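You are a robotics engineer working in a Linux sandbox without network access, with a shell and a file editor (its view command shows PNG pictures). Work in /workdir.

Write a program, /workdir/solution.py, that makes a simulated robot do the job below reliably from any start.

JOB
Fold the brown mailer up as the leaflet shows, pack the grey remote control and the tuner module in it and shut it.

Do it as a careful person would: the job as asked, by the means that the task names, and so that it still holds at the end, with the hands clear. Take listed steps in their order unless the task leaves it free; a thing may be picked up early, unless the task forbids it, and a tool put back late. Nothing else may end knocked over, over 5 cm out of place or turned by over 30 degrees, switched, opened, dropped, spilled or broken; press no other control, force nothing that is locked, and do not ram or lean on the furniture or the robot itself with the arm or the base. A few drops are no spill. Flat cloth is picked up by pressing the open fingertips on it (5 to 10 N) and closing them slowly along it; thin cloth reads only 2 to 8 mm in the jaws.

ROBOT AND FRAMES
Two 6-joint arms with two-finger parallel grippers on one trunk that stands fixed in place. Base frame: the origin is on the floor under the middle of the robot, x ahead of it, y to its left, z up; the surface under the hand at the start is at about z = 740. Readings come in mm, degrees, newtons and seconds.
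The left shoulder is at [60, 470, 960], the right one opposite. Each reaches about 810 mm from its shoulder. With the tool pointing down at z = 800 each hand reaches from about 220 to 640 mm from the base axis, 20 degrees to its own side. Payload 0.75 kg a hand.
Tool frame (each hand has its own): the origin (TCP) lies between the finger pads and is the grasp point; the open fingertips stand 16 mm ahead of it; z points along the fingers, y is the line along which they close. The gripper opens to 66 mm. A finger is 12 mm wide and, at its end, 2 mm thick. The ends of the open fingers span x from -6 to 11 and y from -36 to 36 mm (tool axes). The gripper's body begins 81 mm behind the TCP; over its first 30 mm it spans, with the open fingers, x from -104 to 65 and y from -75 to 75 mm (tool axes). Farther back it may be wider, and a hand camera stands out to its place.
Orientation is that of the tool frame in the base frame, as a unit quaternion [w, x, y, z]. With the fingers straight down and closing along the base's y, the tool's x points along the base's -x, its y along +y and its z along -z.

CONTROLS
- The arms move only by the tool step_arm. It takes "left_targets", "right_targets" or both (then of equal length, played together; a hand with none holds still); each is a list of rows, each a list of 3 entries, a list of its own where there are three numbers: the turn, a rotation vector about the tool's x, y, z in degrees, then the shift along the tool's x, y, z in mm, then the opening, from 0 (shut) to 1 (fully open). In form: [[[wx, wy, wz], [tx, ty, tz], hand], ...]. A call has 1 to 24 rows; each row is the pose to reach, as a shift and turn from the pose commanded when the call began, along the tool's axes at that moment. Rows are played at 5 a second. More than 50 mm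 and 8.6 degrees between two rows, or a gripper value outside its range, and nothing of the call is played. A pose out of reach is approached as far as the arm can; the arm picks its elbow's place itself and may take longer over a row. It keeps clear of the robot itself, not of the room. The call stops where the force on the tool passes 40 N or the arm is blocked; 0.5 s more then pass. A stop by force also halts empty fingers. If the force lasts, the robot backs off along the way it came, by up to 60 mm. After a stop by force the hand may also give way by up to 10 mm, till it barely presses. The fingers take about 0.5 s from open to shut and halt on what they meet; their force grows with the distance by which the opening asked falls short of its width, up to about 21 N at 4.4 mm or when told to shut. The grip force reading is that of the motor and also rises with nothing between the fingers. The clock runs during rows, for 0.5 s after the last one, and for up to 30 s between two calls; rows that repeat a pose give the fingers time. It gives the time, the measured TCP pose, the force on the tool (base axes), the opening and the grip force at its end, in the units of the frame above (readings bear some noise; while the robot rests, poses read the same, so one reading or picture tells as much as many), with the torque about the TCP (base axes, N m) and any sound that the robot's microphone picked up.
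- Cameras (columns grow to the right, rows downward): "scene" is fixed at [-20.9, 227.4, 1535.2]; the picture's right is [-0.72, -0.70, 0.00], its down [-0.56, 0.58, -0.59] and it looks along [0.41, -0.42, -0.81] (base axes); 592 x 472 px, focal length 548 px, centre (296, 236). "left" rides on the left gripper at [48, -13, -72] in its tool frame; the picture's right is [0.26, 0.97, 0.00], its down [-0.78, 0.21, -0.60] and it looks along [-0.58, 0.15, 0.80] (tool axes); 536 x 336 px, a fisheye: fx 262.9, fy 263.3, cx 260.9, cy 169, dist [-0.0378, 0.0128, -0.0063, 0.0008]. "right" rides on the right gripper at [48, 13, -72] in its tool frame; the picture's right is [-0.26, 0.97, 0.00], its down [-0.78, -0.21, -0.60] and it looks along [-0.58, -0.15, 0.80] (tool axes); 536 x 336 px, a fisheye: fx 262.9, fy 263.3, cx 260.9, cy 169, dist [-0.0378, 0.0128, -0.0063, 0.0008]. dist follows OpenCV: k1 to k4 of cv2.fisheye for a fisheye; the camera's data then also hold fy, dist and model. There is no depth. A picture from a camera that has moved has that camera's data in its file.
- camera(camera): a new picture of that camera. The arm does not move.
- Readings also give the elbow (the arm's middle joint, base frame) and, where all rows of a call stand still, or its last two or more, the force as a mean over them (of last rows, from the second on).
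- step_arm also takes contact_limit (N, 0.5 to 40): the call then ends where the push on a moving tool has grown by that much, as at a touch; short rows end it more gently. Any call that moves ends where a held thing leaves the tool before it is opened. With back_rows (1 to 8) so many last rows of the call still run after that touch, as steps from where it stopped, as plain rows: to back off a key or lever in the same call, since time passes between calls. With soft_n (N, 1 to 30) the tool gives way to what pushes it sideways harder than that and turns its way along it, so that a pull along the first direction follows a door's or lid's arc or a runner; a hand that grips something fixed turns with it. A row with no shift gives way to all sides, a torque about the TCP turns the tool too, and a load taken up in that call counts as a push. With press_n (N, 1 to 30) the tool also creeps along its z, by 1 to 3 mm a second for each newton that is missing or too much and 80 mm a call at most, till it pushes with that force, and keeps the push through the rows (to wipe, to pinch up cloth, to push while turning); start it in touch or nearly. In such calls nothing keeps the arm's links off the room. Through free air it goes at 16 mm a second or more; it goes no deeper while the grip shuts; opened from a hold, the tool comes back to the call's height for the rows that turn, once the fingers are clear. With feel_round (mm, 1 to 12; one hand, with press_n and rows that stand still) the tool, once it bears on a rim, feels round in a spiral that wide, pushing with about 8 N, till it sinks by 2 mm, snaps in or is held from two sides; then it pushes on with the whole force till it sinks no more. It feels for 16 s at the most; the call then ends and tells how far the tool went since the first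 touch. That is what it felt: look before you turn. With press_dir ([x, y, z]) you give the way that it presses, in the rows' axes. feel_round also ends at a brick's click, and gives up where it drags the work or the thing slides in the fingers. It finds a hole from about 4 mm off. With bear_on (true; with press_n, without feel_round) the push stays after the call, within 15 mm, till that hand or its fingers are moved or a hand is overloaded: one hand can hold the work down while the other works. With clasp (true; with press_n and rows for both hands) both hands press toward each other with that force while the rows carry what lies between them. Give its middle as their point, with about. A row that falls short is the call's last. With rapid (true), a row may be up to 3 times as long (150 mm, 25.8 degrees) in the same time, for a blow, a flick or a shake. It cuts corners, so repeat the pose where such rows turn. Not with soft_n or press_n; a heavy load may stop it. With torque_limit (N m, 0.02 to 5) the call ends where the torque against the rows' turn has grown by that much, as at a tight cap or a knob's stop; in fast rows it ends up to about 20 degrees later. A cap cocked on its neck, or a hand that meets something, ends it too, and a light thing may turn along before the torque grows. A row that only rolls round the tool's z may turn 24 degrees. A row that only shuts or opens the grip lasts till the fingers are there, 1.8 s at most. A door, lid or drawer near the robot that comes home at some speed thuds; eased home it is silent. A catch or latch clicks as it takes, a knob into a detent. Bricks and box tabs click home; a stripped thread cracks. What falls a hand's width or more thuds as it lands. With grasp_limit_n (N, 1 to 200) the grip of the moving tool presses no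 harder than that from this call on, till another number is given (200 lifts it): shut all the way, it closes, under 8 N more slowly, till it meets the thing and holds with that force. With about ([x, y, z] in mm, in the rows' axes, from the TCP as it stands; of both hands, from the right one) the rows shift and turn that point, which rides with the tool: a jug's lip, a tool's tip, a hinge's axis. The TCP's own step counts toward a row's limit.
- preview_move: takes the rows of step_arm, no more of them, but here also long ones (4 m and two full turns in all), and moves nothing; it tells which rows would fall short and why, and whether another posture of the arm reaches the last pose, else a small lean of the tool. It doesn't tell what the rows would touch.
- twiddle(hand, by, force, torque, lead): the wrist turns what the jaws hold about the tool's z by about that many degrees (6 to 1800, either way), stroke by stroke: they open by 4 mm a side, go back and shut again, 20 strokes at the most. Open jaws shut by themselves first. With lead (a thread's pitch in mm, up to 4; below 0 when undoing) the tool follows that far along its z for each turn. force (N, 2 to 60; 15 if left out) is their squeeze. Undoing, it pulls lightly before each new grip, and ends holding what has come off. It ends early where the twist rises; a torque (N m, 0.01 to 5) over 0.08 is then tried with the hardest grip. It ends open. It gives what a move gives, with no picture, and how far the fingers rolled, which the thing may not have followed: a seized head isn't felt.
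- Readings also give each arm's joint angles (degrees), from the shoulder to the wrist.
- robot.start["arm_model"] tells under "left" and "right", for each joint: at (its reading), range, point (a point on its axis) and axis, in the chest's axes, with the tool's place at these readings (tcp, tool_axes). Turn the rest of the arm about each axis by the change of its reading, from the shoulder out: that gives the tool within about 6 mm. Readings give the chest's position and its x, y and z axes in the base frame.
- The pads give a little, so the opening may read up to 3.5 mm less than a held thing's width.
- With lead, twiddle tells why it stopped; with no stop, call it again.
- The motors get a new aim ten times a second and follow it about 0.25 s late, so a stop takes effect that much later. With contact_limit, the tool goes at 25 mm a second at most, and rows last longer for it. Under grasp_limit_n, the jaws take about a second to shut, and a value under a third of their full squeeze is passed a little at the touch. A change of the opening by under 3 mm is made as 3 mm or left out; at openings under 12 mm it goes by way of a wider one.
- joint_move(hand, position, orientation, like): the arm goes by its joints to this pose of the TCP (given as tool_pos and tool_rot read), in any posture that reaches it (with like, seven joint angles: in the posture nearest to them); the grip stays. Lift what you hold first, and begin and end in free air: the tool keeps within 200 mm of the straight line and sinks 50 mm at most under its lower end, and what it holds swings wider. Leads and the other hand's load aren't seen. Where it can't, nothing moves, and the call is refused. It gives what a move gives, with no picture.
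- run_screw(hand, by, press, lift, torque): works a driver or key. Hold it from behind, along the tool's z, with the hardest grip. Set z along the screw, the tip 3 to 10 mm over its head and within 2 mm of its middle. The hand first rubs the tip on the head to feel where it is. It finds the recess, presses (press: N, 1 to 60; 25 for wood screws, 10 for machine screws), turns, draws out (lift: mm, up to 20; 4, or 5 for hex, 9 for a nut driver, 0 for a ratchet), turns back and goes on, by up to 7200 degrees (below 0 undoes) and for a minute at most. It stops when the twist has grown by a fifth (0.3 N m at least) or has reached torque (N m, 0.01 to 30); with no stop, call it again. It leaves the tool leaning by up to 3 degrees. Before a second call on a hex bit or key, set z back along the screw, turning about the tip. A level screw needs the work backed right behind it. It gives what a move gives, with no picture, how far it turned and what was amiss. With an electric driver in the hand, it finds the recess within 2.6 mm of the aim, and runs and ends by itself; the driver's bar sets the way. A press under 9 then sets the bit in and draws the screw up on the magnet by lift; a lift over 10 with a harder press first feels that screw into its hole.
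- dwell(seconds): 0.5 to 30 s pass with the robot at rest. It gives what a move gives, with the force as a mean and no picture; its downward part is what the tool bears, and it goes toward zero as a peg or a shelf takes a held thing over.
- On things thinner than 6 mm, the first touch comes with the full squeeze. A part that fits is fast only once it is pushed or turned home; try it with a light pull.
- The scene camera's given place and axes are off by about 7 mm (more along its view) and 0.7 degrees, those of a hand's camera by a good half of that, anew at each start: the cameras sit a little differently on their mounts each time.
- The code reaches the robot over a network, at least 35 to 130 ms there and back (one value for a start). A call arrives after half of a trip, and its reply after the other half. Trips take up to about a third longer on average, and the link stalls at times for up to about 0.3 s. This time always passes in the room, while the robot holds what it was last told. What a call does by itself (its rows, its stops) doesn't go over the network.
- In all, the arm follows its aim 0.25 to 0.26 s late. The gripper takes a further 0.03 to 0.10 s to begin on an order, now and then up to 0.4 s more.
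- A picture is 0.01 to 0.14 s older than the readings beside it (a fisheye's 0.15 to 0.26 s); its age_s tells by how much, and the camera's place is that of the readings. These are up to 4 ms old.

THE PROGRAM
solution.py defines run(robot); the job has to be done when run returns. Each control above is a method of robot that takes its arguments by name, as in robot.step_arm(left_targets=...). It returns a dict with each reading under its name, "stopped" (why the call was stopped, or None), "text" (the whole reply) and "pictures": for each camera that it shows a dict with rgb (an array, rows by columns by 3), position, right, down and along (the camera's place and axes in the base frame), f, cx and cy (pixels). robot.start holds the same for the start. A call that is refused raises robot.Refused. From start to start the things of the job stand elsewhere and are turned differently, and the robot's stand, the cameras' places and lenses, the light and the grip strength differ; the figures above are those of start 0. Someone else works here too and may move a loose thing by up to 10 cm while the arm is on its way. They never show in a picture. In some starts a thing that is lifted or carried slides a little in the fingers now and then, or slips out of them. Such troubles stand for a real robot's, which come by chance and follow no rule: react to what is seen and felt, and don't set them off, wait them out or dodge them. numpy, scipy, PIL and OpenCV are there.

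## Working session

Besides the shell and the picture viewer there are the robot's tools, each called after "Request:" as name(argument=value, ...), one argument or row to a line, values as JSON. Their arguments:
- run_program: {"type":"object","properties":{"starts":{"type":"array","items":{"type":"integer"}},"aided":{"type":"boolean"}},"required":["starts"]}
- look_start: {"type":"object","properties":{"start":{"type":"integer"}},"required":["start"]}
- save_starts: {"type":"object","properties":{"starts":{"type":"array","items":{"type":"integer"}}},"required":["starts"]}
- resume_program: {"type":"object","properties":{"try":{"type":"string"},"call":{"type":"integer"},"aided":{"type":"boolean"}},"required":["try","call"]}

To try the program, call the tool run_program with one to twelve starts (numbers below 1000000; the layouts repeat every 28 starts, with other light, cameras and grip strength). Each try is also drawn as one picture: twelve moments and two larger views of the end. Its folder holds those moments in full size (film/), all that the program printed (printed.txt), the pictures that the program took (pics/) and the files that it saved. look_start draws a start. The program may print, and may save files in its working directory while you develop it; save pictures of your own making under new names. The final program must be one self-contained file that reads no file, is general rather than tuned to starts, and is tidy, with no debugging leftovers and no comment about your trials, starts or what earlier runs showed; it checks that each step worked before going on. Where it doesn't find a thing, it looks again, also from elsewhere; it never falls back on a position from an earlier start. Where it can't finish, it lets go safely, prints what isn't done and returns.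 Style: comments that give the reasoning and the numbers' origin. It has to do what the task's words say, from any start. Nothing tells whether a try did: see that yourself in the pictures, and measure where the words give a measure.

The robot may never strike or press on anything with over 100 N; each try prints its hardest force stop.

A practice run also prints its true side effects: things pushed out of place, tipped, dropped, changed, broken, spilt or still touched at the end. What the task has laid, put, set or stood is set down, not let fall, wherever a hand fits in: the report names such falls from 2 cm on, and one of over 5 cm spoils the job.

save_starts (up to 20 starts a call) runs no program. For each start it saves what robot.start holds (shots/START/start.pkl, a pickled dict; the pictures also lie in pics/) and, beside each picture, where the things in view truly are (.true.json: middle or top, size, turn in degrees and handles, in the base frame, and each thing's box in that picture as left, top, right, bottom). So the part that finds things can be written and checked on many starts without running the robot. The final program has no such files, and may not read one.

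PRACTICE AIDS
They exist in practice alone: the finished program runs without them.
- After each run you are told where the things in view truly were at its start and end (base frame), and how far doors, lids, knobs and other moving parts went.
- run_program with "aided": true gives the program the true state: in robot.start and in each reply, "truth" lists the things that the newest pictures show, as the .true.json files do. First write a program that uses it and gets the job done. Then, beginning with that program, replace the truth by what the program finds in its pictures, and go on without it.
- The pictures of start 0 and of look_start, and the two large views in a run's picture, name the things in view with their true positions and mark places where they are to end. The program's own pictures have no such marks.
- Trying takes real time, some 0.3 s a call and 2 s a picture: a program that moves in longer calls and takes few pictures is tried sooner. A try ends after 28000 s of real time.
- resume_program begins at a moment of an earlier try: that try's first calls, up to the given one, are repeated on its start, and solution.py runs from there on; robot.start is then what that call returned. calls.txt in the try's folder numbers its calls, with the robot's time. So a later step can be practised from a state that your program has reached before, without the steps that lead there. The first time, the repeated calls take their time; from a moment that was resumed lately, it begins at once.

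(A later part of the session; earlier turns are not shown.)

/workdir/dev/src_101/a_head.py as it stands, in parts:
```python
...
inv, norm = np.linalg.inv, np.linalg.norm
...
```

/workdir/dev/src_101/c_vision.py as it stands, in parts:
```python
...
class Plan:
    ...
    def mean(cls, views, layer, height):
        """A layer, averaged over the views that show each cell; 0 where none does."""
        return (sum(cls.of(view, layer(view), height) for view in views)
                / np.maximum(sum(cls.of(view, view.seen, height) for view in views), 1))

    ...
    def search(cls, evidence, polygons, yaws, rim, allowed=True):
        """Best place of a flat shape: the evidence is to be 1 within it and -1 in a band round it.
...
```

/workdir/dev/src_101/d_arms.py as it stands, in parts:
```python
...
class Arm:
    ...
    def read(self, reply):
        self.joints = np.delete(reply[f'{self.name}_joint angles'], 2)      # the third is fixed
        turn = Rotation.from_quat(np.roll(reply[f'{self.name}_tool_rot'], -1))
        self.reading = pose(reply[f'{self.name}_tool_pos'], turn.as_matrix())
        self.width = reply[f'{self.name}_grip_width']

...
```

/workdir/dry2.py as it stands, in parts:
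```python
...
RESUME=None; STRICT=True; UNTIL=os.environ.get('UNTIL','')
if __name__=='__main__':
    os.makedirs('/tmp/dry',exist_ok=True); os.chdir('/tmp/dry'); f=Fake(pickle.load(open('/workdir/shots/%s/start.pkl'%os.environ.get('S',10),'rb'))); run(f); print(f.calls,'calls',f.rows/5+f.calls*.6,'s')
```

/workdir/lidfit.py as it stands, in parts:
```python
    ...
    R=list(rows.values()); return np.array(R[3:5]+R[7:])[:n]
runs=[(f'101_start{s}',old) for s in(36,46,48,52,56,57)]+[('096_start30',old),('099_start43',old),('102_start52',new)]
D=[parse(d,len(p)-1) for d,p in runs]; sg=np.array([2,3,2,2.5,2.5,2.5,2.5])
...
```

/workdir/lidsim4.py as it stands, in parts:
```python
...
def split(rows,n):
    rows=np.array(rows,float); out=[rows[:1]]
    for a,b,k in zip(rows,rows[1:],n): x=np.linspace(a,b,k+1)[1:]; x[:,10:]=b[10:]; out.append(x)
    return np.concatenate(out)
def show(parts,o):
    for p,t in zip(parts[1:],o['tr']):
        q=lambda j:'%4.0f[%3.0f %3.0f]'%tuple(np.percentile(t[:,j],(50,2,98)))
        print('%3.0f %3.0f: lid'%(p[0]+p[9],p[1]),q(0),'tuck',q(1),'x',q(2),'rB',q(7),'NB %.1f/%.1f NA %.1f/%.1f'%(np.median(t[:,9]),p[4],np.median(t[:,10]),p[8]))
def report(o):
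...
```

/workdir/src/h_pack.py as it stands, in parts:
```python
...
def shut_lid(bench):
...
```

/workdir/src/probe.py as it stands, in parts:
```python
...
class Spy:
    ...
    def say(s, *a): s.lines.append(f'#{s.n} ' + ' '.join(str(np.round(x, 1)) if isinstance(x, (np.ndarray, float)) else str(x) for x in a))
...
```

```bash
cd /workdir && which gcc cc g++ clang; python3 -c "import numba" 2>&1; cat > lidsim5.py <<'E'
"""2D quasi-static model of tuck_in; heavy-ball relaxation; left finger end is a segment."""
import numpy as np,re
np.set_printoptions(precision=2,suppress=True,linewidth=200)
HX,HZ,L,T=56.4,62.6,109.6,54.8
C=np.array([[5.5,.3],[.3,1.8]]); K=np.linalg.inv(C)
class World:
    """G: kl,kt,mu,mt,W,cs ; P: left(x,z), right(x,z) tip centres"""
    def __init__(s,G,t0,P,w=5.5,l0=0):
        s.kl,s.kt,s.mu,s.mt,s.W,s.cs=G.T; N=len(G); z=lambda:np.zeros(N); s.w=w
        s.x,s.xa,s.l,s.t=z(),z(),z()+np.radians(l0),z()+np.radians(t0); s.pl,s.pt=s.l.copy(),s.t.copy(); s.P=np.array(P,float)+z(); s.goal=s.P.copy()
        s.anc=[z(),z(),z()]; s.wa=z(); s.cross=z()+np.nan; s.tmax=z(); s.gap=z()+99; s.rmax=z(); s.pitch=70.
    def move(s,goal,pitch,steps=260,kin=False):
        last=s.goal; goal=goal+0*last; s.goal=goal; v=[0,0,0]; vp=0; b=.9; p0=s.pitch; s.pitch=pitch
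        for i in range(steps):
            u=min(1,(i+1)/steps*1.4); g=last+u*(goal-last); p=np.radians(p0+u*(pitch-p0)); P=g if kin else s.P
            sl,cl,sf,cf=np.sin(s.l),np.cos(s.l),np.sin(s.l+s.t),np.cos(s.l+s.t); hx=HX+s.x; cx,cz=hx-L*sl,HZ+L*cl
            Ml=-57.3*s.kl*(s.l-s.pl); Mt=-57.3*s.kt*(s.t-s.pt); F=np.zeros_like(P); rs=0; Ns=1e-9
            for j,sg in((0,1),(1,-1)):
                dx,dz=P[0]-sg*s.w*.94*np.sin(p)-cx,P[1]-sg*s.w*np.cos(p)-cz; r=-dx*sf+dz*cf; pen=-dx*cf-dz*sf+2.2-(.4 if j==0 and 0 else .4)*np.maximum(r-T,0)*np.clip((2.9-s.l-s.t)*8,1,6)
                Nn=2.5*np.maximum(pen,0)*((r>0)&(pen<8)); lim=s.mu*Nn/2; s.anc[j]=np.clip(s.anc[j],r-lim,r+lim); ft=2*(r-s.anc[j]); rr=np.minimum(r,T)
                fx,fz=-Nn*cf-ft*sf,-Nn*sf+ft*cf; F[0]+=fx; F[1]+=fz; m=Nn*rr+ft*1.4*0; Mt=Mt+m; Ml=Ml+m-L*sl*fz-L*cl*fx; rs=rs+Nn*r; Ns=Ns+Nn
            dx,dz=P[2]-hx,P[3]-HZ; up=dz>0; r=np.where(up,-dx*sl+dz*cl,dz); sa,ca=sl*up,np.where(up,cl,1); pen=-dx*ca-dz*sa+5
            Na=2.5*np.maximum(pen,0); lim=s.mu*Na/2; s.anc[2]=np.clip(s.anc[2],r-lim,r+lim); ft=2*(r-s.anc[2]); F[2]=-Na*ca-ft*sa; F[3]=-Na*sa+ft*ca; Ml=Ml+Na*r*up
            tx,tz=cx-T*sf,cz+T*cf; low=tz<63; s.cross=np.where(low,np.where(np.isnan(s.cross),tx-s.x+53.6,s.cross),np.nan)
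            Nw=2.5*np.maximum(-53.6+s.x-tx,0)*(low&(s.cross>0)); lim=.45*Nw/2; s.wa=np.clip(s.wa,tz-lim,tz+lim); fz=2*(s.wa-tz)
            Ml=Ml+(tx-hx)*fz-(tz-HZ)*Nw; Mt=Mt+(tx-cx)*fz-(tz-cz)*Nw
            lim=s.mt*np.maximum(s.W-F[1]-F[3],0)/3; s.xa=np.clip(s.xa,s.x-lim,s.x+lim)
            for k,f in enumerate((.03*(F[0]+F[2]+3*(s.xa-s.x)),.12*Ml/125**2,.08*Mt/50**2)): v[k]=(.7 if k==0 else b)*v[k]+f
            s.x=s.x+v[0]; s.l=np.minimum(s.l+v[1],1.59); s.t=s.t+v[2]
            if kin: s.P=g
            else: d=(g-P)/s.cs; vp=.7*vp+.08*(np.r_[K@d[:2],K@d[2:]]-F); s.P=P+vp
            s.pl=np.maximum(s.pl,.58*(s.l-.2094)); s.pt=np.maximum(s.pt,.58*(s.t-.2094)); s.tmax=np.maximum(s.tmax,np.degrees(s.t))
            if i%8==0: x=P[0]-s.x+57; s.gap=np.minimum(s.gap,P[1]-3+np.where(x>0,.6*x,-x)-64)
        s.r=rs/Ns; s.NB=Ns; s.NA=Na; s.rA=r; s.rmax=np.maximum(s.rmax,s.r)
        return np.array([np.degrees(s.l),np.degrees(s.t),s.x,s.r,s.NB,s.rA,s.NA])
def parse(d):
    st={'lid':0,'tuck':52}; rows={}; x0=B=None; tips=np.array([0,250,300,250.]); es=np.zeros(4)
    for l in open(f'/workdir/runs/{d}/say.txt'):
        m=re.search(r' B\[\s*(\d+)',l)
        if m: B=int(m[1])
        for k in st:
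            v=re.search(rf' {k}=(\d+)( |$)',l.rstrip())
            if v and 'SURVEY' not in l: st[k]=int(v[1])
        m=re.search(r'SURVEY shut_lid.* B \[\s*(\d+).*off \[\s*(-?[\d.]+)',l)
        if m and x0 is None:
            x0=B=int(m[1])-float(m[2]); off=float(m[2]); v=re.search(r'tuck=\d+/(\d+)',l); t0=int(v[1]) if v else st['tuck']; st['tuck']=t0
        if 'TROUBLE' in l and x0: break
        m=re.match(r'#(\d+) \. tuck_in:\d+ (.) \[(.*?)\] e \[(.*?)\]',l)
        if not m or x0 is None: continue
        p=list(map(float,m[3].split())); e=list(map(float,m[4].split())); k=0 if m[2]=='l' else 2; tips[k:k+2]=p[0],p[2]; es[k:k+2]=e[0],e[2]; rows[int(m[1])]=np.r_[st['lid'],st['tuck'],B-x0,tips,es]
    R=np.array(list(rows.values()))[1:]; R=R[:np.argmax((R[:,0]>64)|(R[:,4]<76))+1]
    return R,t0,off
E
cat > lidfit5.py <<'E'
from lidsim5 import *
runs=[f'101_start{s}' for s in(36,46,48,52,56,57)]+['096_start30','099_start43','102_start52','103_start48','104_start48']
D=[parse(d) for d in runs]; n=90; M=max(len(d[0]) for d in D); R=np.array([np.r_[d[0],np.repeat(d[0][-1:],M-len(d[0]),0)] for d in D]); ok=np.array([np.arange(M)<len(d[0]) for d in D])
g=np.random.default_rng(0); gm=np.log([1.9,1.5,.25,.3,1.2,1]); gs=np.array([.35,.35,.7,.3,.3,.01]); g0,s0=gm.copy(),gs.copy(); em=np.array([[d[2],0,d[2],0] for d in D]); e0=em.copy(); es=np.full_like(em,2.5); sg=np.array([2,3,2])
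t0=np.repeat([d[1] for d in D],n); rep=lambda a:np.repeat(a,n,0).T
for it in range(16):
    G=gm+gs*g.normal(size=(n,6)); G[0]=gm; E=em[:,None]+es[:,None]*g.normal(size=(len(D),n,4)); E[:,0]=em; e=np.concatenate(E).T
    w=World(np.tile(np.exp(G),(len(D),1)),t0,rep(R[:,0,3:7])+e); tr=[]
    for k in range(1,M): tr.append(w.move(rep(R[:,k,3:7])+e,np.interp(rep(R[:,k,0]+R[:,k,1]),(100,165),(70,55)),kin=True))
    tr=np.array(tr).reshape(M-1,7,len(D),n); z=((tr[:,:3]-R[:,1:,:3].transpose(1,2,0)[...,None])/sg[:,None,None])**2
    cost=(4*np.log1p(z/4).sum(1)*ok[:,1:].T[...,None]).sum(0)+(((E-e0[:,None])/3)**2).sum(2)
    el=np.argsort(cost.sum(0)+(((G-g0)/s0)**2).sum(1))[:15]; gm=G[el].mean(0); gs=.6*gs+.4*G[el].std(0)
    for i in range(len(D)): el=np.argsort(cost[i])[:15]; em[i]=E[i][el].mean(0); es[i]=.6*es[i]+.4*E[i][el].std(0)
    if it%5==0: print(it,np.exp(gm),cost[:,0].round(),flush=True)
print((em-e0).round(1).T)
for i in(9,10): print(np.c_[R[i,1:,:3],tr[:,:,i,0]][ok[i,1:]].round(1))
E
time python3 lidfit5.py
```

```text
Traceback (most recent call last):
  File "<string>", line 1, in <module>
    import numba
ModuleNotFoundError: No module named 'numba'
0 [2.45 1.17 0.4  0.31 1.23 1.  ] [365. 328. 214. 290. 388. 384. 426. 440. 497. 191. 262.]
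5 [3.39 0.96 0.55 0.34 1.6  1.01] [ 38.  43.  94. 153.  56.  22.  82.  48.  29. 187. 195.]
10 [3.46 1.02 0.59 0.31 2.03 1.  ] [100.  26.  71.  54.  59.  20.  68.  54.  33.  71. 190.]
15 [3.6  0.99 0.56 0.27 1.78 1.  ] [ 86.  18.  48.  47.  60.  25.  58.  42.  29.  62. 152.]
[[ 4.8 -1.6  2.6 -3.9  6.3  2.1 -5.6  1.  -5.2  0.9  0.7]
 [ 1.7  2.4 -0.   1.5  2.8  1.8  3.7  5.   0.1 -0.1 -1.6]
 [ 4.8 -0.6 -0.1 -6.3  4.3 -0.6 -1.7  0.1 -1.3  1.8 -3.5]
 [-3.  -2.5  3.1  0.2  0.6 -0.5 -4.7 -3.3 -2.   1.9 -2.2]]
[[  0.   52.    0.    0.   52.    0.    0.    0.  189.1   0. ]
 [ 13.   71.    0.   13.9  69.7  -0.   35.7   0.5 124.6   0. ]
 [ 27.   87.    0.   28.3  85.9   0.1  31.3   1.1  50.9   0. ]
 [ 27.   87.    0.   28.3  85.9   0.1  31.3   1.1  86.6   0. ]
 [ 27.   85.    0.   28.3  85.9   0.1  30.3   1.1  35.3   0. ]
 [ 27.   85.    0.   28.3  85.9   0.1  30.3   1.1  31.3   0. ]
 [ 27.   85.    0.   28.3  85.9   0.1  30.3   1.1  31.9   0. ]
 [ 37.   88.    3.7  36.6  92.9   0.2  25.4   1.6  32.3   0. ]
 [ 45.   94.    9.7  43.5 104.1   2.5  25.6   1.9  33.2   0. ]
 [ 50.   94.   12.7  49.4 101.4   7.2  25.7   1.8  35.8   0. ]
 [ 56.   94.   14.7  55.6  97.6  12.   25.8   1.6  39.3   0. ]
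 [ 59.   98.   14.7  60.5  95.8  15.   26.    1.6  41.5   0.2]
 [ 63.   98.   14.7  64.3  95.8  15.3  29.7   1.4  45.    0.3]
 [ 78.   66.   18.7  70.6 109.4   8.6  20.9   2.5  46.    6.8]]
[[  0.   60.    0.    0.4  61.1  -0.   33.5   0.  184.6   0. ]
 [ 13.   86.    0.   14.1  85.5   0.   32.8   0.8 122.    0. ]
 [ 26.   94.   -1.5  28.1  91.8   0.1  22.7   1.4  50.9   0. ]
 [ 26.   94.   -1.5  28.1  91.8   0.1  22.7   1.4  91.9   0. ]
 [ 26.   92.   -1.5  28.1  91.9   0.1  22.7   1.4  40.8   0. ]
 [ 26.   92.   -1.5  28.1  91.9   0.1  22.7   1.4  38.    0. ]
 [ 26.   92.   -1.5  28.1  91.9   0.1  22.7   1.4  39.6   0. ]
 [ 32.  103.   -1.5  33.6  99.6   0.2  22.9   1.7  39.5   0. ]
 [ 36.  103.   10.5  36.5 113.2   3.8  27.    1.9  42.9   0. ]
 [ 40.  106.   20.5  33.  122.8   6.1  39.6   1.5  45.2   0.5]
 [ 47.  108.   20.5  40.6 126.5   6.2  41.2   1.4  43.3   1.3]
 [ 47.  116.   23.5  37.2 129.9   6.1  59.1   1.1  42.9   0.9]
 [ 52.  119.   22.5  44.4 133.4   5.6  58.7   1.1  42.8   3.6]
 [ 56.  119.   21.5  49.  134.8   3.6  58.7   1.1  43.1   3.6]]which: no gcc in (/usr/local/sbin:/usr/local/bin:/usr/sbin:/usr/bin:/sbin:/bin)
which: no cc in (/usr/local/sbin:/usr/local/bin:/usr/sbin:/usr/bin:/sbin:/bin)
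which: no g++ in (/usr/local/sbin:/usr/local/bin:/usr/sbin:/usr/bin:/sbin:/bin)
which: no clang in (/usr/local/sbin:/usr/local/bin:/usr/sbin:/usr/bin:/sbin:/bin)

real	0m22.501s
user	0m22.524s
sys	0m0.044s
```

```bash
cd /workdir && python3 - <<'E'
s=open('lidfit5.py').read()
s=s.replace("gm=np.log([1.9,1.5,.25,.3,1.2,1]); gs=np.array([.35,.35,.7,.3,.3,.01])","import sys; gm=np.log(eval(sys.argv[1])); gs=np.array(eval(sys.argv[2]))")
s=s.replace("em=np.array([[d[2],0,d[2],0] for d in D])","em=np.array([[d[2],0,d[2],0,0,0] for d in D])").replace("size=(len(D),n,4)","size=(len(D),n,6)")
s=s.replace("e=np.concatenate(E).T\n","e=np.concatenate(E).T; GG=np.tile(np.exp(G),(len(D),1)); GG[:,3]*=np.exp(e[4]*.08); GG[:,2]*=np.exp(e[5]*.08); e=e[:4]\n").replace("World(np.tile(np.exp(G),(len(D),1)),","World(GG,").replace("n=90","n=150").replace("range(16)","range(21)").replace("it%5==0","it%10==0 and it").replace("for i in(9,10)","for i in(10,)")
open('lidfit5.py','w').write(s)
E
(python3 lidfit5.py "[1.8,1.7,.4,.25,1.2,1]" "[.1,.1,.5,.3,.3,.01]" > /tmp/a.txt & python3 lidfit5.py "[3,1.5,.5,.2,1.2,1]" "[.4,.4,.5,.3,.3,.01]" > /tmp/b.txt; wait); cat /tmp/a.txt /tmp/b.txt
```

```text
10 [1.86 1.63 1.07 0.48 2.38 0.99] [37. 26. 23. 54. 50. 52. 28. 55. 96. 51. 97.]
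20 [1.96 1.55 0.86 0.49 2.48 0.99] [35. 23. 22. 29. 44. 36. 27. 56. 96. 27. 98.]
[[ 6.2 -0.1  3.3 -6.4  7.7  2.6 -5.9  0.  -8.4  2.2  0.9]
 [ 3.   3.4  0.2  0.3  4.8  4.7  2.9  5.   1.2  1.7  2.6]
 [ 4.5 -0.4  1.8 -2.3  4.7 -0.2 -1.1  2.1 -2.8  2.6  2. ]
 [-0.7 -3.2  4.2 -1.3 -0.2 -1.  -2.8 -8.9 -5.5  0.8 -9.2]
 [ 3.5  0.8  0.2 -3.1  1.5  2.6  1.6 -3.6 -0.9 -4.6 -5.6]
 [ 1.5  1.1  0.7 -5.6  1.5  1.4  0.4  4.5  0.7 -2.4  2.2]]
[[  0.   60.    0.    0.   60.    0.    0.    0.  178.2   0. ]
 [ 13.   86.    0.   12.   81.5   0.1  36.    0.9 123.    0. ]
 [ 26.   94.   -1.5  25.5  87.7   0.2  36.1   1.2  54.9   0. ]
 [ 26.   94.   -1.5  25.5  87.7   0.2  36.1   1.2  85.5   0. ]
 [ 26.   92.   -1.5  25.5  87.6   0.2  35.5   1.2  33.1   0. ]
 [ 26.   92.   -1.5  25.5  87.6   0.2  35.5   1.2  29.5   0. ]
 [ 26.   92.   -1.5  25.5  87.6   0.2  35.5   1.2  30.6   0. ]
 [ 32.  103.   -1.5  30.8  93.7   0.4  25.7   2.   30.6   0. ]
 [ 36.  103.   10.5  35.9 104.7   5.8  25.9   2.6  34.9   0. ]
 [ 40.  106.   20.5  40.2 114.7  11.8  26.    3.3  38.6   0.9]
 [ 47.  108.   20.5  48.4 121.2  12.   25.9   3.5  37.7   3.2]
 [ 47.  116.   23.5  57.5 111.1  25.7  25.9   2.8  46.8   1.1]
 [ 52.  119.   22.5  63.2 118.8  24.8  25.6   3.3  48.5   3.4]
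 [ 56.  119.   21.5  67.  120.8  23.3  25.6   3.4  50.4   3.5]]
10 [3.92 1.   0.58 0.28 1.41 0.99] [ 31.  19.  23. 215.  45.  23.  25.  63.  33.  65.  45.]
20 [3.76 1.01 0.56 0.28 1.45 1.  ] [53. 20. 20. 86. 39. 24. 27. 45. 29. 48. 26.]
[[ 5.3 -0.3  2.2 -3.6  4.9  1.2 -6.1 -0.6 -5.6  2.4  0.6]
 [ 1.3  2.6 -0.1  0.   1.1  1.5  3.4  3.4 -0.   0.8 -0.2]
 [ 4.5 -0.3  1.8  1.6  4.5 -0.2 -4.4  1.  -1.5  0.9  0.6]
 [-2.3 -2.6  4.5 -1.3  0.2 -0.8 -2.4 -4.7 -1.9  2.   1.2]
 [ 0.1  0.1  0.1 -4.5  0.8  1.2  0.1 -2.2  2.3 -4.  -4.7]
 [-1.   0.6  2.3 -0.7 -5.5 -4.6  1.6 -5.3 -2.5 -2.9  0.3]]
[[  0.   60.    0.    0.   60.1  -0.    0.    0.  188.5   0. ]
 [ 13.   86.    0.   13.4  84.4  -0.   33.8   0.7 126.9   0. ]
 [ 26.   94.   -1.5  27.2  90.7   0.1  25.2   1.2  56.1   0. ]
 [ 26.   94.   -1.5  27.2  90.7   0.1  25.2   1.2  93.5   0. ]
 [ 26.   92.   -1.5  27.2  90.7   0.1  24.5   1.3  41.9   0. ]
 [ 26.   92.   -1.5  27.2  90.7   0.1  24.5   1.3  38.9   0. ]
 [ 26.   92.   -1.5  27.2  90.7   0.1  24.5   1.3  40.3   0. ]
 [ 32.  103.   -1.5  32.7  98.    0.4  23.8   1.6  39.9   0. ]
 [ 36.  103.   10.5  38.9 104.9   8.3  24.2   1.8  45.1   0. ]
 [ 40.  106.   20.5  43.2 104.2  20.1  27.4   1.6  52.6   0. ]
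 [ 47.  108.   20.5  49.4 104.9  22.2  30.5   1.5  53.2   0.5]
 [ 47.  116.   23.5  48.7 112.6  25.   44.4   1.2  54.4   0.6]
 [ 52.  119.   22.5  54.1 117.5  23.5  44.2   1.3  54.8   1.9]
 [ 56.  119.   21.5  57.7 118.7  21.8  44.3   1.3  55.9   1.8]]
```

```bash
cd /workdir && cat > lidopt5.py <<'E'
from lidsim5 import *
FAM=np.array([[2,1.55,.86,.42,2.3,.9],[3.7,1,.56,.28,1.4,.9],[2,1.5,.25,.28,1.2,.9],[2.2,1.6,.6,.25,1.2,.9]])
def frame(l,t):
    l,f=np.radians(l),np.radians(l+t); return np.array([HX-L*np.sin(l),HZ+L*np.cos(l)]),np.array([-np.sin(f),np.cos(f)]),np.array([-np.cos(f),-np.sin(f)])
pitch=lambda l,t:np.interp(l+t,(100,165),(70,55))
def tipB(l,t,r,w,off=0):
    c,d,n=frame(l,t); p=np.radians(pitch(l,t)); u=np.array([-.94*np.sin(p),-np.cos(p)]); return c+r*d-n*(2.2+w*abs((u*n).sum(0))+off)
def tipA(l,r,off=0):
    l=np.radians(l); return np.array([HX-r*np.sin(l)+(5+off)*np.cos(l),HZ+r*np.cos(l)+(5+off)*np.sin(l)])
def run(n=100,w=2,r=46,rA=48,l1=14,t1=100,l2=28,t2=114,l3=42,t3=120,t4=120,rE=None,fB=1.3,fA=1.,fb=0,gA=0,tB=.5,tA=0,gl=.6,lE=70,sh=False,rA2=None):
    g=np.random.default_rng(1); N=n*len(FAM); rn=lambda *s:np.clip(g.normal(size=(*s,N)),-2.3,2.3)
    G=np.repeat(FAM,n,0)*np.exp(rn(6).T*[.15,.15,.2,.2,.1,.12]); e=rn(4)*np.c_[[2.5,2.3,2.5,2.5]]; e[[0,2]]+=rn()*3; t0=62+2*rn(); rE=rE or r
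    S=[(0,64,r),(l1*.55,(64+t1)/2,r),(l1,t1,r),((l1+l2)/2,(t1+t2)/2,r),(l2,t2,r),((l2+l3)/2,(t2+t3)/2,r),(l3,t3,r),(50,t4,r),(57,t4,(2*r+rE)/3),(63,t4,min(rE,36)),(lE,t4-6,HZ+L*np.cos(np.radians(lE))-72)]
    W=World(G,t0,np.r_[tipB(0,64,r,w,12),300,250][:,None]+e,w); trim=np.zeros((4,N)); slid=np.zeros(N); bias=rn()*1.5+1.5; eb=rn()*1.3; out=[]; dr=np.zeros(N)
    def go(l,t,rr,offA=0,offB=0,dl=0,load=1,more=0,left=True):
        ra=np.interp(l,(l2,l3),(rA,rA2 or rA)); _,d,nn=frame(l,t); NB=fB*max(t-62,0)/rr*load; NA=(fA*max(NB*nn[0]-.3,0)+more)*(offA==0); la=np.radians(l+dl)
        want=np.r_[tipB(l+0*dr,t+0*dr,rr+dr*(l<55),w,offB),tipA(l+dl,ra,offA)[:,None]+0*dr]+e; want[0]+=slid
        o=W.move(want+trim+np.r_[C@(NB*nn),C@(NA*np.array([-np.cos(la),-np.sin(la)]))][:,None]+rn(4)*np.c_[[1.3,1,1.3,1]],pitch(l,t),steps=220); out.append((l+dl,t,o))
        if left: trim[:2]+=tB*(want-W.P)[:2]
        if offA==0: nA=np.array([np.cos(la),np.sin(la)]); trim[2:]+=tA*np.minimum(nA@(want-W.P)[2:],99)*nA[:,None]
        return o
    go(0,64,r,200,7); o=go(*S[1],200); o=go(*S[2],200); go(*S[2],10,left=False); o=go(*S[2],left=False)
    for a,b in zip(S[2:],S[3:]):
        if fb and a[0]<45:
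            slid=np.clip(o[2]+eb+rn()*.5-e[0],-25,25); lag=np.clip(a[0]-(o[0]+bias+rn()*.7),-12*(gA>0),12); la=np.radians(a[0]); trim[2:]-=abs(gA)*rA*np.radians(lag)*np.c_[[np.cos(la),np.sin(la)]]
            if fb>1:
                c,d,nn=frame(o[0]+bias,o[1]-bias); c[0]+=o[2]+eb; dr=dr+gl*(np.clip(((W.P[:2]-c)*d).sum(0),r-14,r+2)-r-dr)
        o=go(*b)
    z=S[-1]; go(z[0],z[1]-6,z[2],dl=8,load=.7,more=1,left=False); go(z[0],100,z[2],offB=30,dl=14,load=0,more=4,left=False); o=go(z[0],100,z[2],offB=30,dl=20,load=0,more=7,left=False)
    q=lambda x,*p:np.nanpercentile(x,p).round()
    if sh:
        for l,t,o in out: print('%3.0f %3.0f:'%(l,t),*[f'{k} {q(o[i],2,50,98)}' for i,k in((0,'lid'),(1,'tuck'),(2,'x'),(3,'r'))],'NB %.1f NA %.1f'%(np.median(o[4]),np.median(o[6])))
    return 'in %s cross %s tmax %s x %s gap %s'%((W.cross>0).reshape(-1,n).mean(1),q(W.cross,1,5,50),q(W.tmax,50,99),q(W.x,1,50,99),q(W.gap,1,50))
def many(*ks):
    from multiprocessing import Pool
    with Pool(2) as p:
        for k,o in zip(ks,p.map(_r,ks)): print(k,o)
def _r(k): return run(**k)
if __name__=='__main__':
    print(run(sh=True))
    many(*[dict(w=w,r=r,fb=fb,gA=gA) for w,r in((5.5,36),(5.5,46),(2,46)) for fb,gA in((0,0),(1,0),(1,.6),(1,-.6),(2,-.6))])
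E
time python3 lidopt5.py
```

```text
  0  64: lid [0. 0. 0.] tuck [58. 62. 66.] x [-0.  0.  0.] r [ 0.  0. 51.] NB 0.0 NA 0.0
  8  82: lid [ 6.  9. 13.] tuck [73. 80. 86.] x [-0.  0.  0.] r [38. 46. 53.] NB 0.5 NA 0.0
 14 100: lid [11. 15. 21.] tuck [ 92.  99. 106.] x [0. 0. 2.] r [34. 44. 52.] NB 1.2 NA 0.0
 14 100: lid [11. 15. 23.] tuck [ 90.  99. 105.] x [0. 0. 7.] r [34. 44. 53.] NB 1.2 NA 0.0
 14 100: lid [12. 15. 25.] tuck [ 88.  98. 105.] x [-0.  0. 10.] r [34. 44. 53.] NB 1.2 NA 0.1
 21 107: lid [18. 22. 34.] tuck [ 92. 105. 113.] x [-1.  0. 12.] r [32. 42. 50.] NB 1.4 NA 0.4
 28 114: lid [24. 29. 41.] tuck [ 94. 112. 122.] x [-1.  0. 16.] r [30. 42. 50.] NB 1.6 NA 0.8
 35 117: lid [30. 36. 50.] tuck [ 90. 114. 124.] x [-2.  0. 20.] r [26. 43. 51.] NB 1.7 NA 1.1
 42 120: lid [37. 43. 60.] tuck [ 80. 116. 129.] x [-2.  0. 24.] r [24. 43. 52.] NB 1.7 NA 1.4
 50 120: lid [44. 51. 67.] tuck [ 74. 116. 127.] x [-2.  0. 28.] r [24. 43. 53.] NB 1.7 NA 1.4
 57 120: lid [51. 58. 71.] tuck [ 72. 116. 126.] x [-2.  1. 29.] r [27. 43. 53.] NB 1.6 NA 1.5
 63 120: lid [54. 60. 75.] tuck [ 65. 116. 130.] x [-2.  1. 29.] r [17. 42. 51.] NB 1.7 NA 3.2
 70 114: lid [60. 65. 80.] tuck [ 61. 109. 125.] x [-2.  1. 29.] r [ 0. 36. 47.] NB 1.6 NA 3.9
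 78 108: lid [68. 75. 85.] tuck [ 59. 101. 110.] x [-2.  1. 29.] r [ 0. 19. 34.] NB 1.0 NA 3.6
 84 100: lid [81. 88. 91.] tuck [59. 91. 97.] x [-3.  1. 29.] r [0. 0. 0.] NB 0.0 NA 1.9
 90 100: lid [91. 91. 91.] tuck [59. 88. 88.] x [-3.  1. 29.] r [0. 0. 0.] NB 0.0 NA 5.8
in [0.98 1.   0.54 0.92] cross [-26. -12.  10.] tmax [118. 131.] x [-5.  1. 30.] gap [1. 7.]
{'w': 5.5, 'r': 36, 'fb': 0, 'gA': 0} in [0.92 1.   0.31 0.69] cross [-33. -28.   8.] tmax [116. 132.] x [-4.  4. 28.] gap [-1.  5.]
{'w': 5.5, 'r': 36, 'fb': 1, 'gA': 0} in [0.97 1.   0.66 0.99] cross [-35. -11.  10.] tmax [119. 127.] x [-4.  4. 47.] gap [-2.  4.]
{'w': 5.5, 'r': 36, 'fb': 1, 'gA': 0.6} in [0.71 0.98 0.29 0.55] cross [-30. -25.   6.] tmax [117. 126.] x [-5.  9. 58.] gap [-1.  6.]
{'w': 5.5, 'r': 36, 'fb': 1, 'gA': -0.6} in [0.97 1.   0.66 1.  ] cross [-35. -11.  11.] tmax [119. 127.] x [-6.  3. 47.] gap [-2.  4.]
{'w': 5.5, 'r': 36, 'fb': 2, 'gA': -0.6} in [0.97 1.   0.7  1.  ] cross [-35.  -6.  11.] tmax [118. 127.] x [-6.  3. 36.] gap [-2.  4.]
{'w': 5.5, 'r': 46, 'fb': 0, 'gA': 0} in [0.95 1.   0.4  0.78] cross [-28. -17.   9.] tmax [117. 130.] x [-4.  2. 30.] gap [-0.  6.]
{'w': 5.5, 'r': 46, 'fb': 1, 'gA': 0} in [0.99 1.   0.87 1.  ] cross [-30.   3.  11.] tmax [120. 126.] x [-4.  2. 54.] gap [-1.  5.]
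{'w': 5.5, 'r': 46, 'fb': 1, 'gA': 0.6} in [0.84 1.   0.42 0.64] cross [-27. -21.   7.] tmax [119. 126.] x [-5.  8. 62.] gap [-1.  6.]
{'w': 5.5, 'r': 46, 'fb': 1, 'gA': -0.6} in [0.99 1.   0.87 1.  ] cross [-30.   3.  12.] tmax [120. 127.] x [-5.  2. 54.] gap [-1.  5.]
{'w': 5.5, 'r': 46, 'fb': 2, 'gA': -0.6} in [0.99 1.   0.91 1.  ] cross [-8.  4. 12.] tmax [120. 127.] x [-6.  1. 46.] gap [-1.  5.]
{'w': 2, 'r': 46, 'fb': 0, 'gA': 0} in [0.98 1.   0.54 0.92] cross [-26. -12.  10.] tmax [118. 131.] x [-5.  1. 30.] gap [1. 7.]
{'w': 2, 'r': 46, 'fb': 1, 'gA': 0} in [1.   1.   0.93 1.  ] cross [-9.  5. 12.] tmax [121. 126.] x [-4.  1. 51.] gap [0. 6.]
{'w': 2, 'r': 46, 'fb': 1, 'gA': 0.6} in [0.92 1.   0.53 0.78] cross [-26. -17.   9.] tmax [119. 126.] x [-6.  4. 60.] gap [0. 7.]
{'w': 2, 'r': 46, 'fb': 1, 'gA': -0.6} in [1.   1.   0.93 1.  ] cross [-9.  5. 13.] tmax [121. 127.] x [-6.  1. 51.] gap [0. 6.]
{'w': 2, 'r': 46, 'fb': 2, 'gA': -0.6} in [1.   1.   0.95 1.  ] cross [-0.  6. 13.] tmax [121. 127.] x [-7.  0. 40.] gap [0. 6.]
real	0m7.639s
user	0m13.398s
sys	0m0.058s
```

```bash
cd /workdir && cat > /tmp/o.py <<'E'
import sys; sys.path.insert(0,'/workdir')
from lidopt5 import *
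b=dict(w=5.5,r=46,fb=1,gA=0)
V=[{},dict(rA=25),dict(rA=35),dict(rA=15,rA2=45),dict(fA=1.8),dict(fA=2.5),dict(rA=35,fA=1.8),dict(rA=25,fA=1.8),dict(l1=8,l2=16),dict(l1=20,l2=34),dict(l1=8,l2=16,rA=30,fA=1.5),dict(t1=88),dict(t1=110,t2=120),dict(t2=120,t3=124,t4=124),dict(tA=.5),dict(tA=.5,rA=35),dict(tB=0),dict(tB=.8),dict(fB=1.8),dict(fB=.8),dict(r=50),dict(gA=-1),dict(rE=36),dict(lE=66)]
from multiprocessing import Pool
def f(v): return run(**{**b,**v})
with Pool(2) as p:
    for v,o in zip(V,p.map(f,V)): print(o,v)
E
python3 /tmp/o.py
```

```text
in [0.99 1.   0.87 1.  ] cross [-30.   3.  11.] tmax [120. 126.] x [-4.  2. 54.] gap [-1.  5.] {}
in [0.89 0.13 0.9  0.88] cross [-33. -32.   9.] tmax [120. 126.] x [-26.   0.  44.] gap [-1.  5.] {'rA': 25}
in [0.98 0.83 0.98 1.  ] cross [-15.   0.  10.] tmax [120. 126.] x [-4.  1. 45.] gap [-1.  5.] {'rA': 35}
in [0.99 0.9  0.89 1.  ] cross [-25.   1.  10.] tmax [120. 126.] x [-15.   1.  52.] gap [-1.  5.] {'rA': 15, 'rA2': 45}
in [1.  1.  0.9 1. ] cross [-27.   5.  13.] tmax [121. 128.] x [-5.  0. 52.] gap [-1.  5.] {'fA': 1.8}
in [1.   1.   0.89 1.  ] cross [-29.   7.  15.] tmax [122. 130.] x [-6.  0. 49.] gap [-1.  5.] {'fA': 2.5}
in [0.99 0.98 0.97 1.  ] cross [-0.  4. 13.] tmax [121. 127.] x [-6.  0. 47.] gap [-1.  5.] {'rA': 35, 'fA': 1.8}
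in [0.89 0.35 0.95 0.94] cross [-33. -32.  12.] tmax [121. 127.] x [-23.   0.  30.] gap [-1.  5.] {'rA': 25, 'fA': 1.8}
in [0.99 1.   0.76 0.99] cross [-29.  -3.  11.] tmax [120. 127.] x [-5.  3. 55.] gap [-1.  5.] {'l1': 8, 'l2': 16}
in [1.   1.   0.88 1.  ] cross [-32.   4.  12.] tmax [120. 126.] x [-4.  2. 49.] gap [-1.  5.] {'l1': 20, 'l2': 34}
in [0.95 0.68 0.91 0.98] cross [-31.  -9.  12.] tmax [121. 128.] x [-7.  0. 45.] gap [-1.  5.] {'l1': 8, 'l2': 16, 'rA': 30, 'fA': 1.5}
in [1.  1.  0.9 1. ] cross [-27.   3.  11.] tmax [120. 126.] x [-4.  2. 50.] gap [-1.  5.] {'t1': 88}
in [1.   1.   0.82 1.  ] cross [-34.   1.  12.] tmax [121. 127.] x [-4.  3. 51.] gap [-1.  5.] {'t1': 110, 't2': 120}
in [1.   1.   0.94 1.  ] cross [-11.   8.  15.] tmax [124. 131.] x [-4.  2. 55.] gap [-1.  5.] {'t2': 120, 't3': 124, 't4': 124}
in [0.98 1.   0.92 1.  ] cross [-29.   2.  12.] tmax [120. 128.] x [-36.   2.  51.] gap [-1.  5.] {'tA': 0.5}
in [0.98 0.96 0.99 1.  ] cross [-1.  3. 11.] tmax [120. 127.] x [-36.   0.  44.] gap [-1.  5.] {'tA': 0.5, 'rA': 35}
in [0.99 1.   0.77 1.  ] cross [-30.  -0.  11.] tmax [119. 129.] x [-4.  2. 53.] gap [-2.  5.] {'tB': 0}
in [0.99 0.99 0.89 1.  ] cross [-30.   3.  11.] tmax [120. 126.] x [-4.  3. 54.] gap [-1.  5.] {'tB': 0.8}
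in [1.  1.  0.9 1. ] cross [-25.   5.  14.] tmax [122. 129.] x [-5.  1. 53.] gap [-1.  5.] {'fB': 1.8}
in [0.98 0.99 0.83 1.  ] cross [-28.   0.   9.] tmax [118. 124.] x [-4.  5. 54.] gap [-2.  5.] {'fB': 0.8}
in [1.   0.99 0.93 1.  ] cross [-13.   4.  11.] tmax [120. 127.] x [-4.  2. 53.] gap [-1.  5.] {'r': 50}
in [0.99 1.   0.87 1.  ] cross [-30.   3.  12.] tmax [120. 127.] x [-8.  2. 54.] gap [-1.  5.] {'gA': -1}
in [1.   1.   0.88 1.  ] cross [-30.   3.  12.] tmax [120. 126.] x [-4.  2. 54.] gap [-1.  5.] {'rE': 36}
in [0.99 0.97 0.87 1.  ] cross [-30.   1.  10.] tmax [120. 126.] x [-6.  2. 54.] gap [-1.  5.] {'lE': 66}
```

```bash
cd /workdir && cat > /tmp/o.py <<'E'
import sys; sys.path.insert(0,'/workdir')
from lidopt5 import *
b=dict(n=200,w=5.5,r=48,fb=1,gA=0,rA=40,fA=2,l1=18,t1=92,l2=32,t2=116,t3=122,t4=122,fB=1.5)
V=[{},dict(w=2),dict(w=2,r=46),dict(fb=0),dict(fA=2.6),dict(fA=2.6,rA=36),dict(fA=1.5),dict(gA=-.6),dict(r=45),dict(rE=38),dict(tA=.25),dict(l1=22,l2=36,l3=44)]
from multiprocessing import Pool
def f(v): return run(**{**b,**v})
with Pool(2) as p:
    for v,o in zip(V,p.map(f,V)): print(o,v)
print(run(**{**b,'sh':True,'n':100}))
E
python3 /tmp/o.py
```

```text
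in [0.99 0.99 1.   1.  ] cross [ 7. 10. 16.] tmax [124. 131.] x [-8.  0. 26.] gap [-1.  5.] {}
in [1.   0.99 1.   1.  ] cross [ 7. 11. 17.] tmax [124. 130.] x [-9.  0. 23.] gap [1. 7.] {'w': 2}
in [1.   0.99 0.99 1.  ] cross [ 7. 11. 17.] tmax [124. 131.] x [-9.  0. 23.] gap [1. 7.] {'w': 2, 'r': 46}
in [1.   0.99 0.95 0.99] cross [-2.  6. 17.] tmax [124. 138.] x [-9.  0. 21.] gap [-1.  5.] {'fb': 0}
in [1.   0.99 0.99 1.  ] cross [ 9. 12. 17.] tmax [125. 133.] x [-10.  -0.  23.] gap [-1.  5.] {'fA': 2.6}
in [0.99 0.99 0.99 1.  ] cross [ 6. 11. 17.] tmax [125. 133.] x [-11.  -0.  22.] gap [-1.  5.] {'fA': 2.6, 'rA': 36}
in [0.99 0.98 1.   1.  ] cross [ 4.  8. 15.] tmax [123. 130.] x [-6.  0. 33.] gap [-2.  5.] {'fA': 1.5}
in [1.   0.99 1.   1.  ] cross [ 8. 11. 17.] tmax [124. 131.] x [-11.   0.  26.] gap [-1.  5.] {'gA': -0.6}
in [1.   0.99 0.99 1.  ] cross [ 7. 11. 16.] tmax [124. 132.] x [-8.  0. 29.] gap [-1.  5.] {'r': 45}
in [0.99 0.99 1.   1.  ] cross [ 7. 10. 17.] tmax [124. 131.] x [-8.  0. 25.] gap [-1.  5.] {'rE': 38}
in [1.   0.97 0.99 1.  ] cross [ 2.  7. 15.] tmax [124. 131.] x [-10.   0.  32.] gap [-1.  5.] {'tA': 0.25}
in [0.99 0.99 0.99 1.  ] cross [ 5. 11. 16.] tmax [124. 131.] x [-8.  0. 28.] gap [-1.  5.] {'l1': 22, 'l2': 36, 'l3': 44}
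  0  64: lid [0. 0. 0.] tuck [58. 62. 66.] x [0. 0. 0.] r [ 0.  0. 51.] NB 0.0 NA 0.0
 10  78: lid [ 6. 10. 14.] tuck [71. 77. 82.] x [-0.  0.  0.] r [43. 51. 55.] NB 0.4 NA 0.0
 18  92: lid [11. 19. 23.] tuck [85. 91. 98.] x [-0.  0.  1.] r [35. 51. 55.] NB 0.8 NA 0.0
 18  92: lid [ 9. 19. 24.] tuck [82. 91. 96.] x [-0.  0.  3.] r [36. 51. 55.] NB 0.8 NA 0.0
 18  92: lid [13. 19. 26.] tuck [82. 91. 96.] x [-1.  0.  5.] r [36. 50. 55.] NB 0.8 NA 0.0
 25 104: lid [19. 27. 34.] tuck [ 93. 102. 108.] x [-3.  0.  6.] r [30. 40. 52.] NB 1.4 NA 0.9
 32 116: lid [25. 34. 41.] tuck [108. 115. 123.] x [-6. -0.  7.] r [30. 40. 52.] NB 1.9 NA 2.1
 37 119: lid [30. 39. 46.] tuck [112. 118. 125.] x [-7. -0.  9.] r [30. 40. 52.] NB 2.0 NA 2.4
 42 122: lid [36. 44. 51.] tuck [116. 122. 128.] x [-7. -0. 10.] r [31. 41. 52.] NB 2.1 NA 2.6
 50 122: lid [44. 52. 59.] tuck [116. 122. 127.] x [-7.  0. 11.] r [30. 41. 52.] NB 2.1 NA 2.7
 57 122: lid [51. 59. 67.] tuck [113. 121. 128.] x [-7.  0. 15.] r [30. 41. 52.] NB 2.0 NA 2.5
 63 122: lid [54. 60. 75.] tuck [101. 122. 131.] x [-7.  0. 21.] r [14. 39. 47.] NB 2.2 NA 4.9
 70 116: lid [60. 66. 83.] tuck [ 95. 117. 124.] x [-7.  0. 24.] r [ 2. 33. 42.] NB 2.2 NA 5.9
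 78 110: lid [65. 73. 88.] tuck [ 91. 101. 106.] x [-7.  0. 24.] r [ 0. 19. 35.] NB 1.6 NA 5.3
 84 100: lid [78. 87. 91.] tuck [88. 92. 99.] x [-7. -0. 24.] r [0. 0. 0.] NB 0.0 NA 2.5
 90 100: lid [91. 91. 91.] tuck [88. 88. 88.] x [-7.  0. 24.] r [0. 0. 0.] NB 0.0 NA 5.9
in [0.99 0.99 0.99 1.  ] cross [ 6. 11. 17.] tmax [124. 133.] x [-8.  0. 30.] gap [-1.  5.]
```

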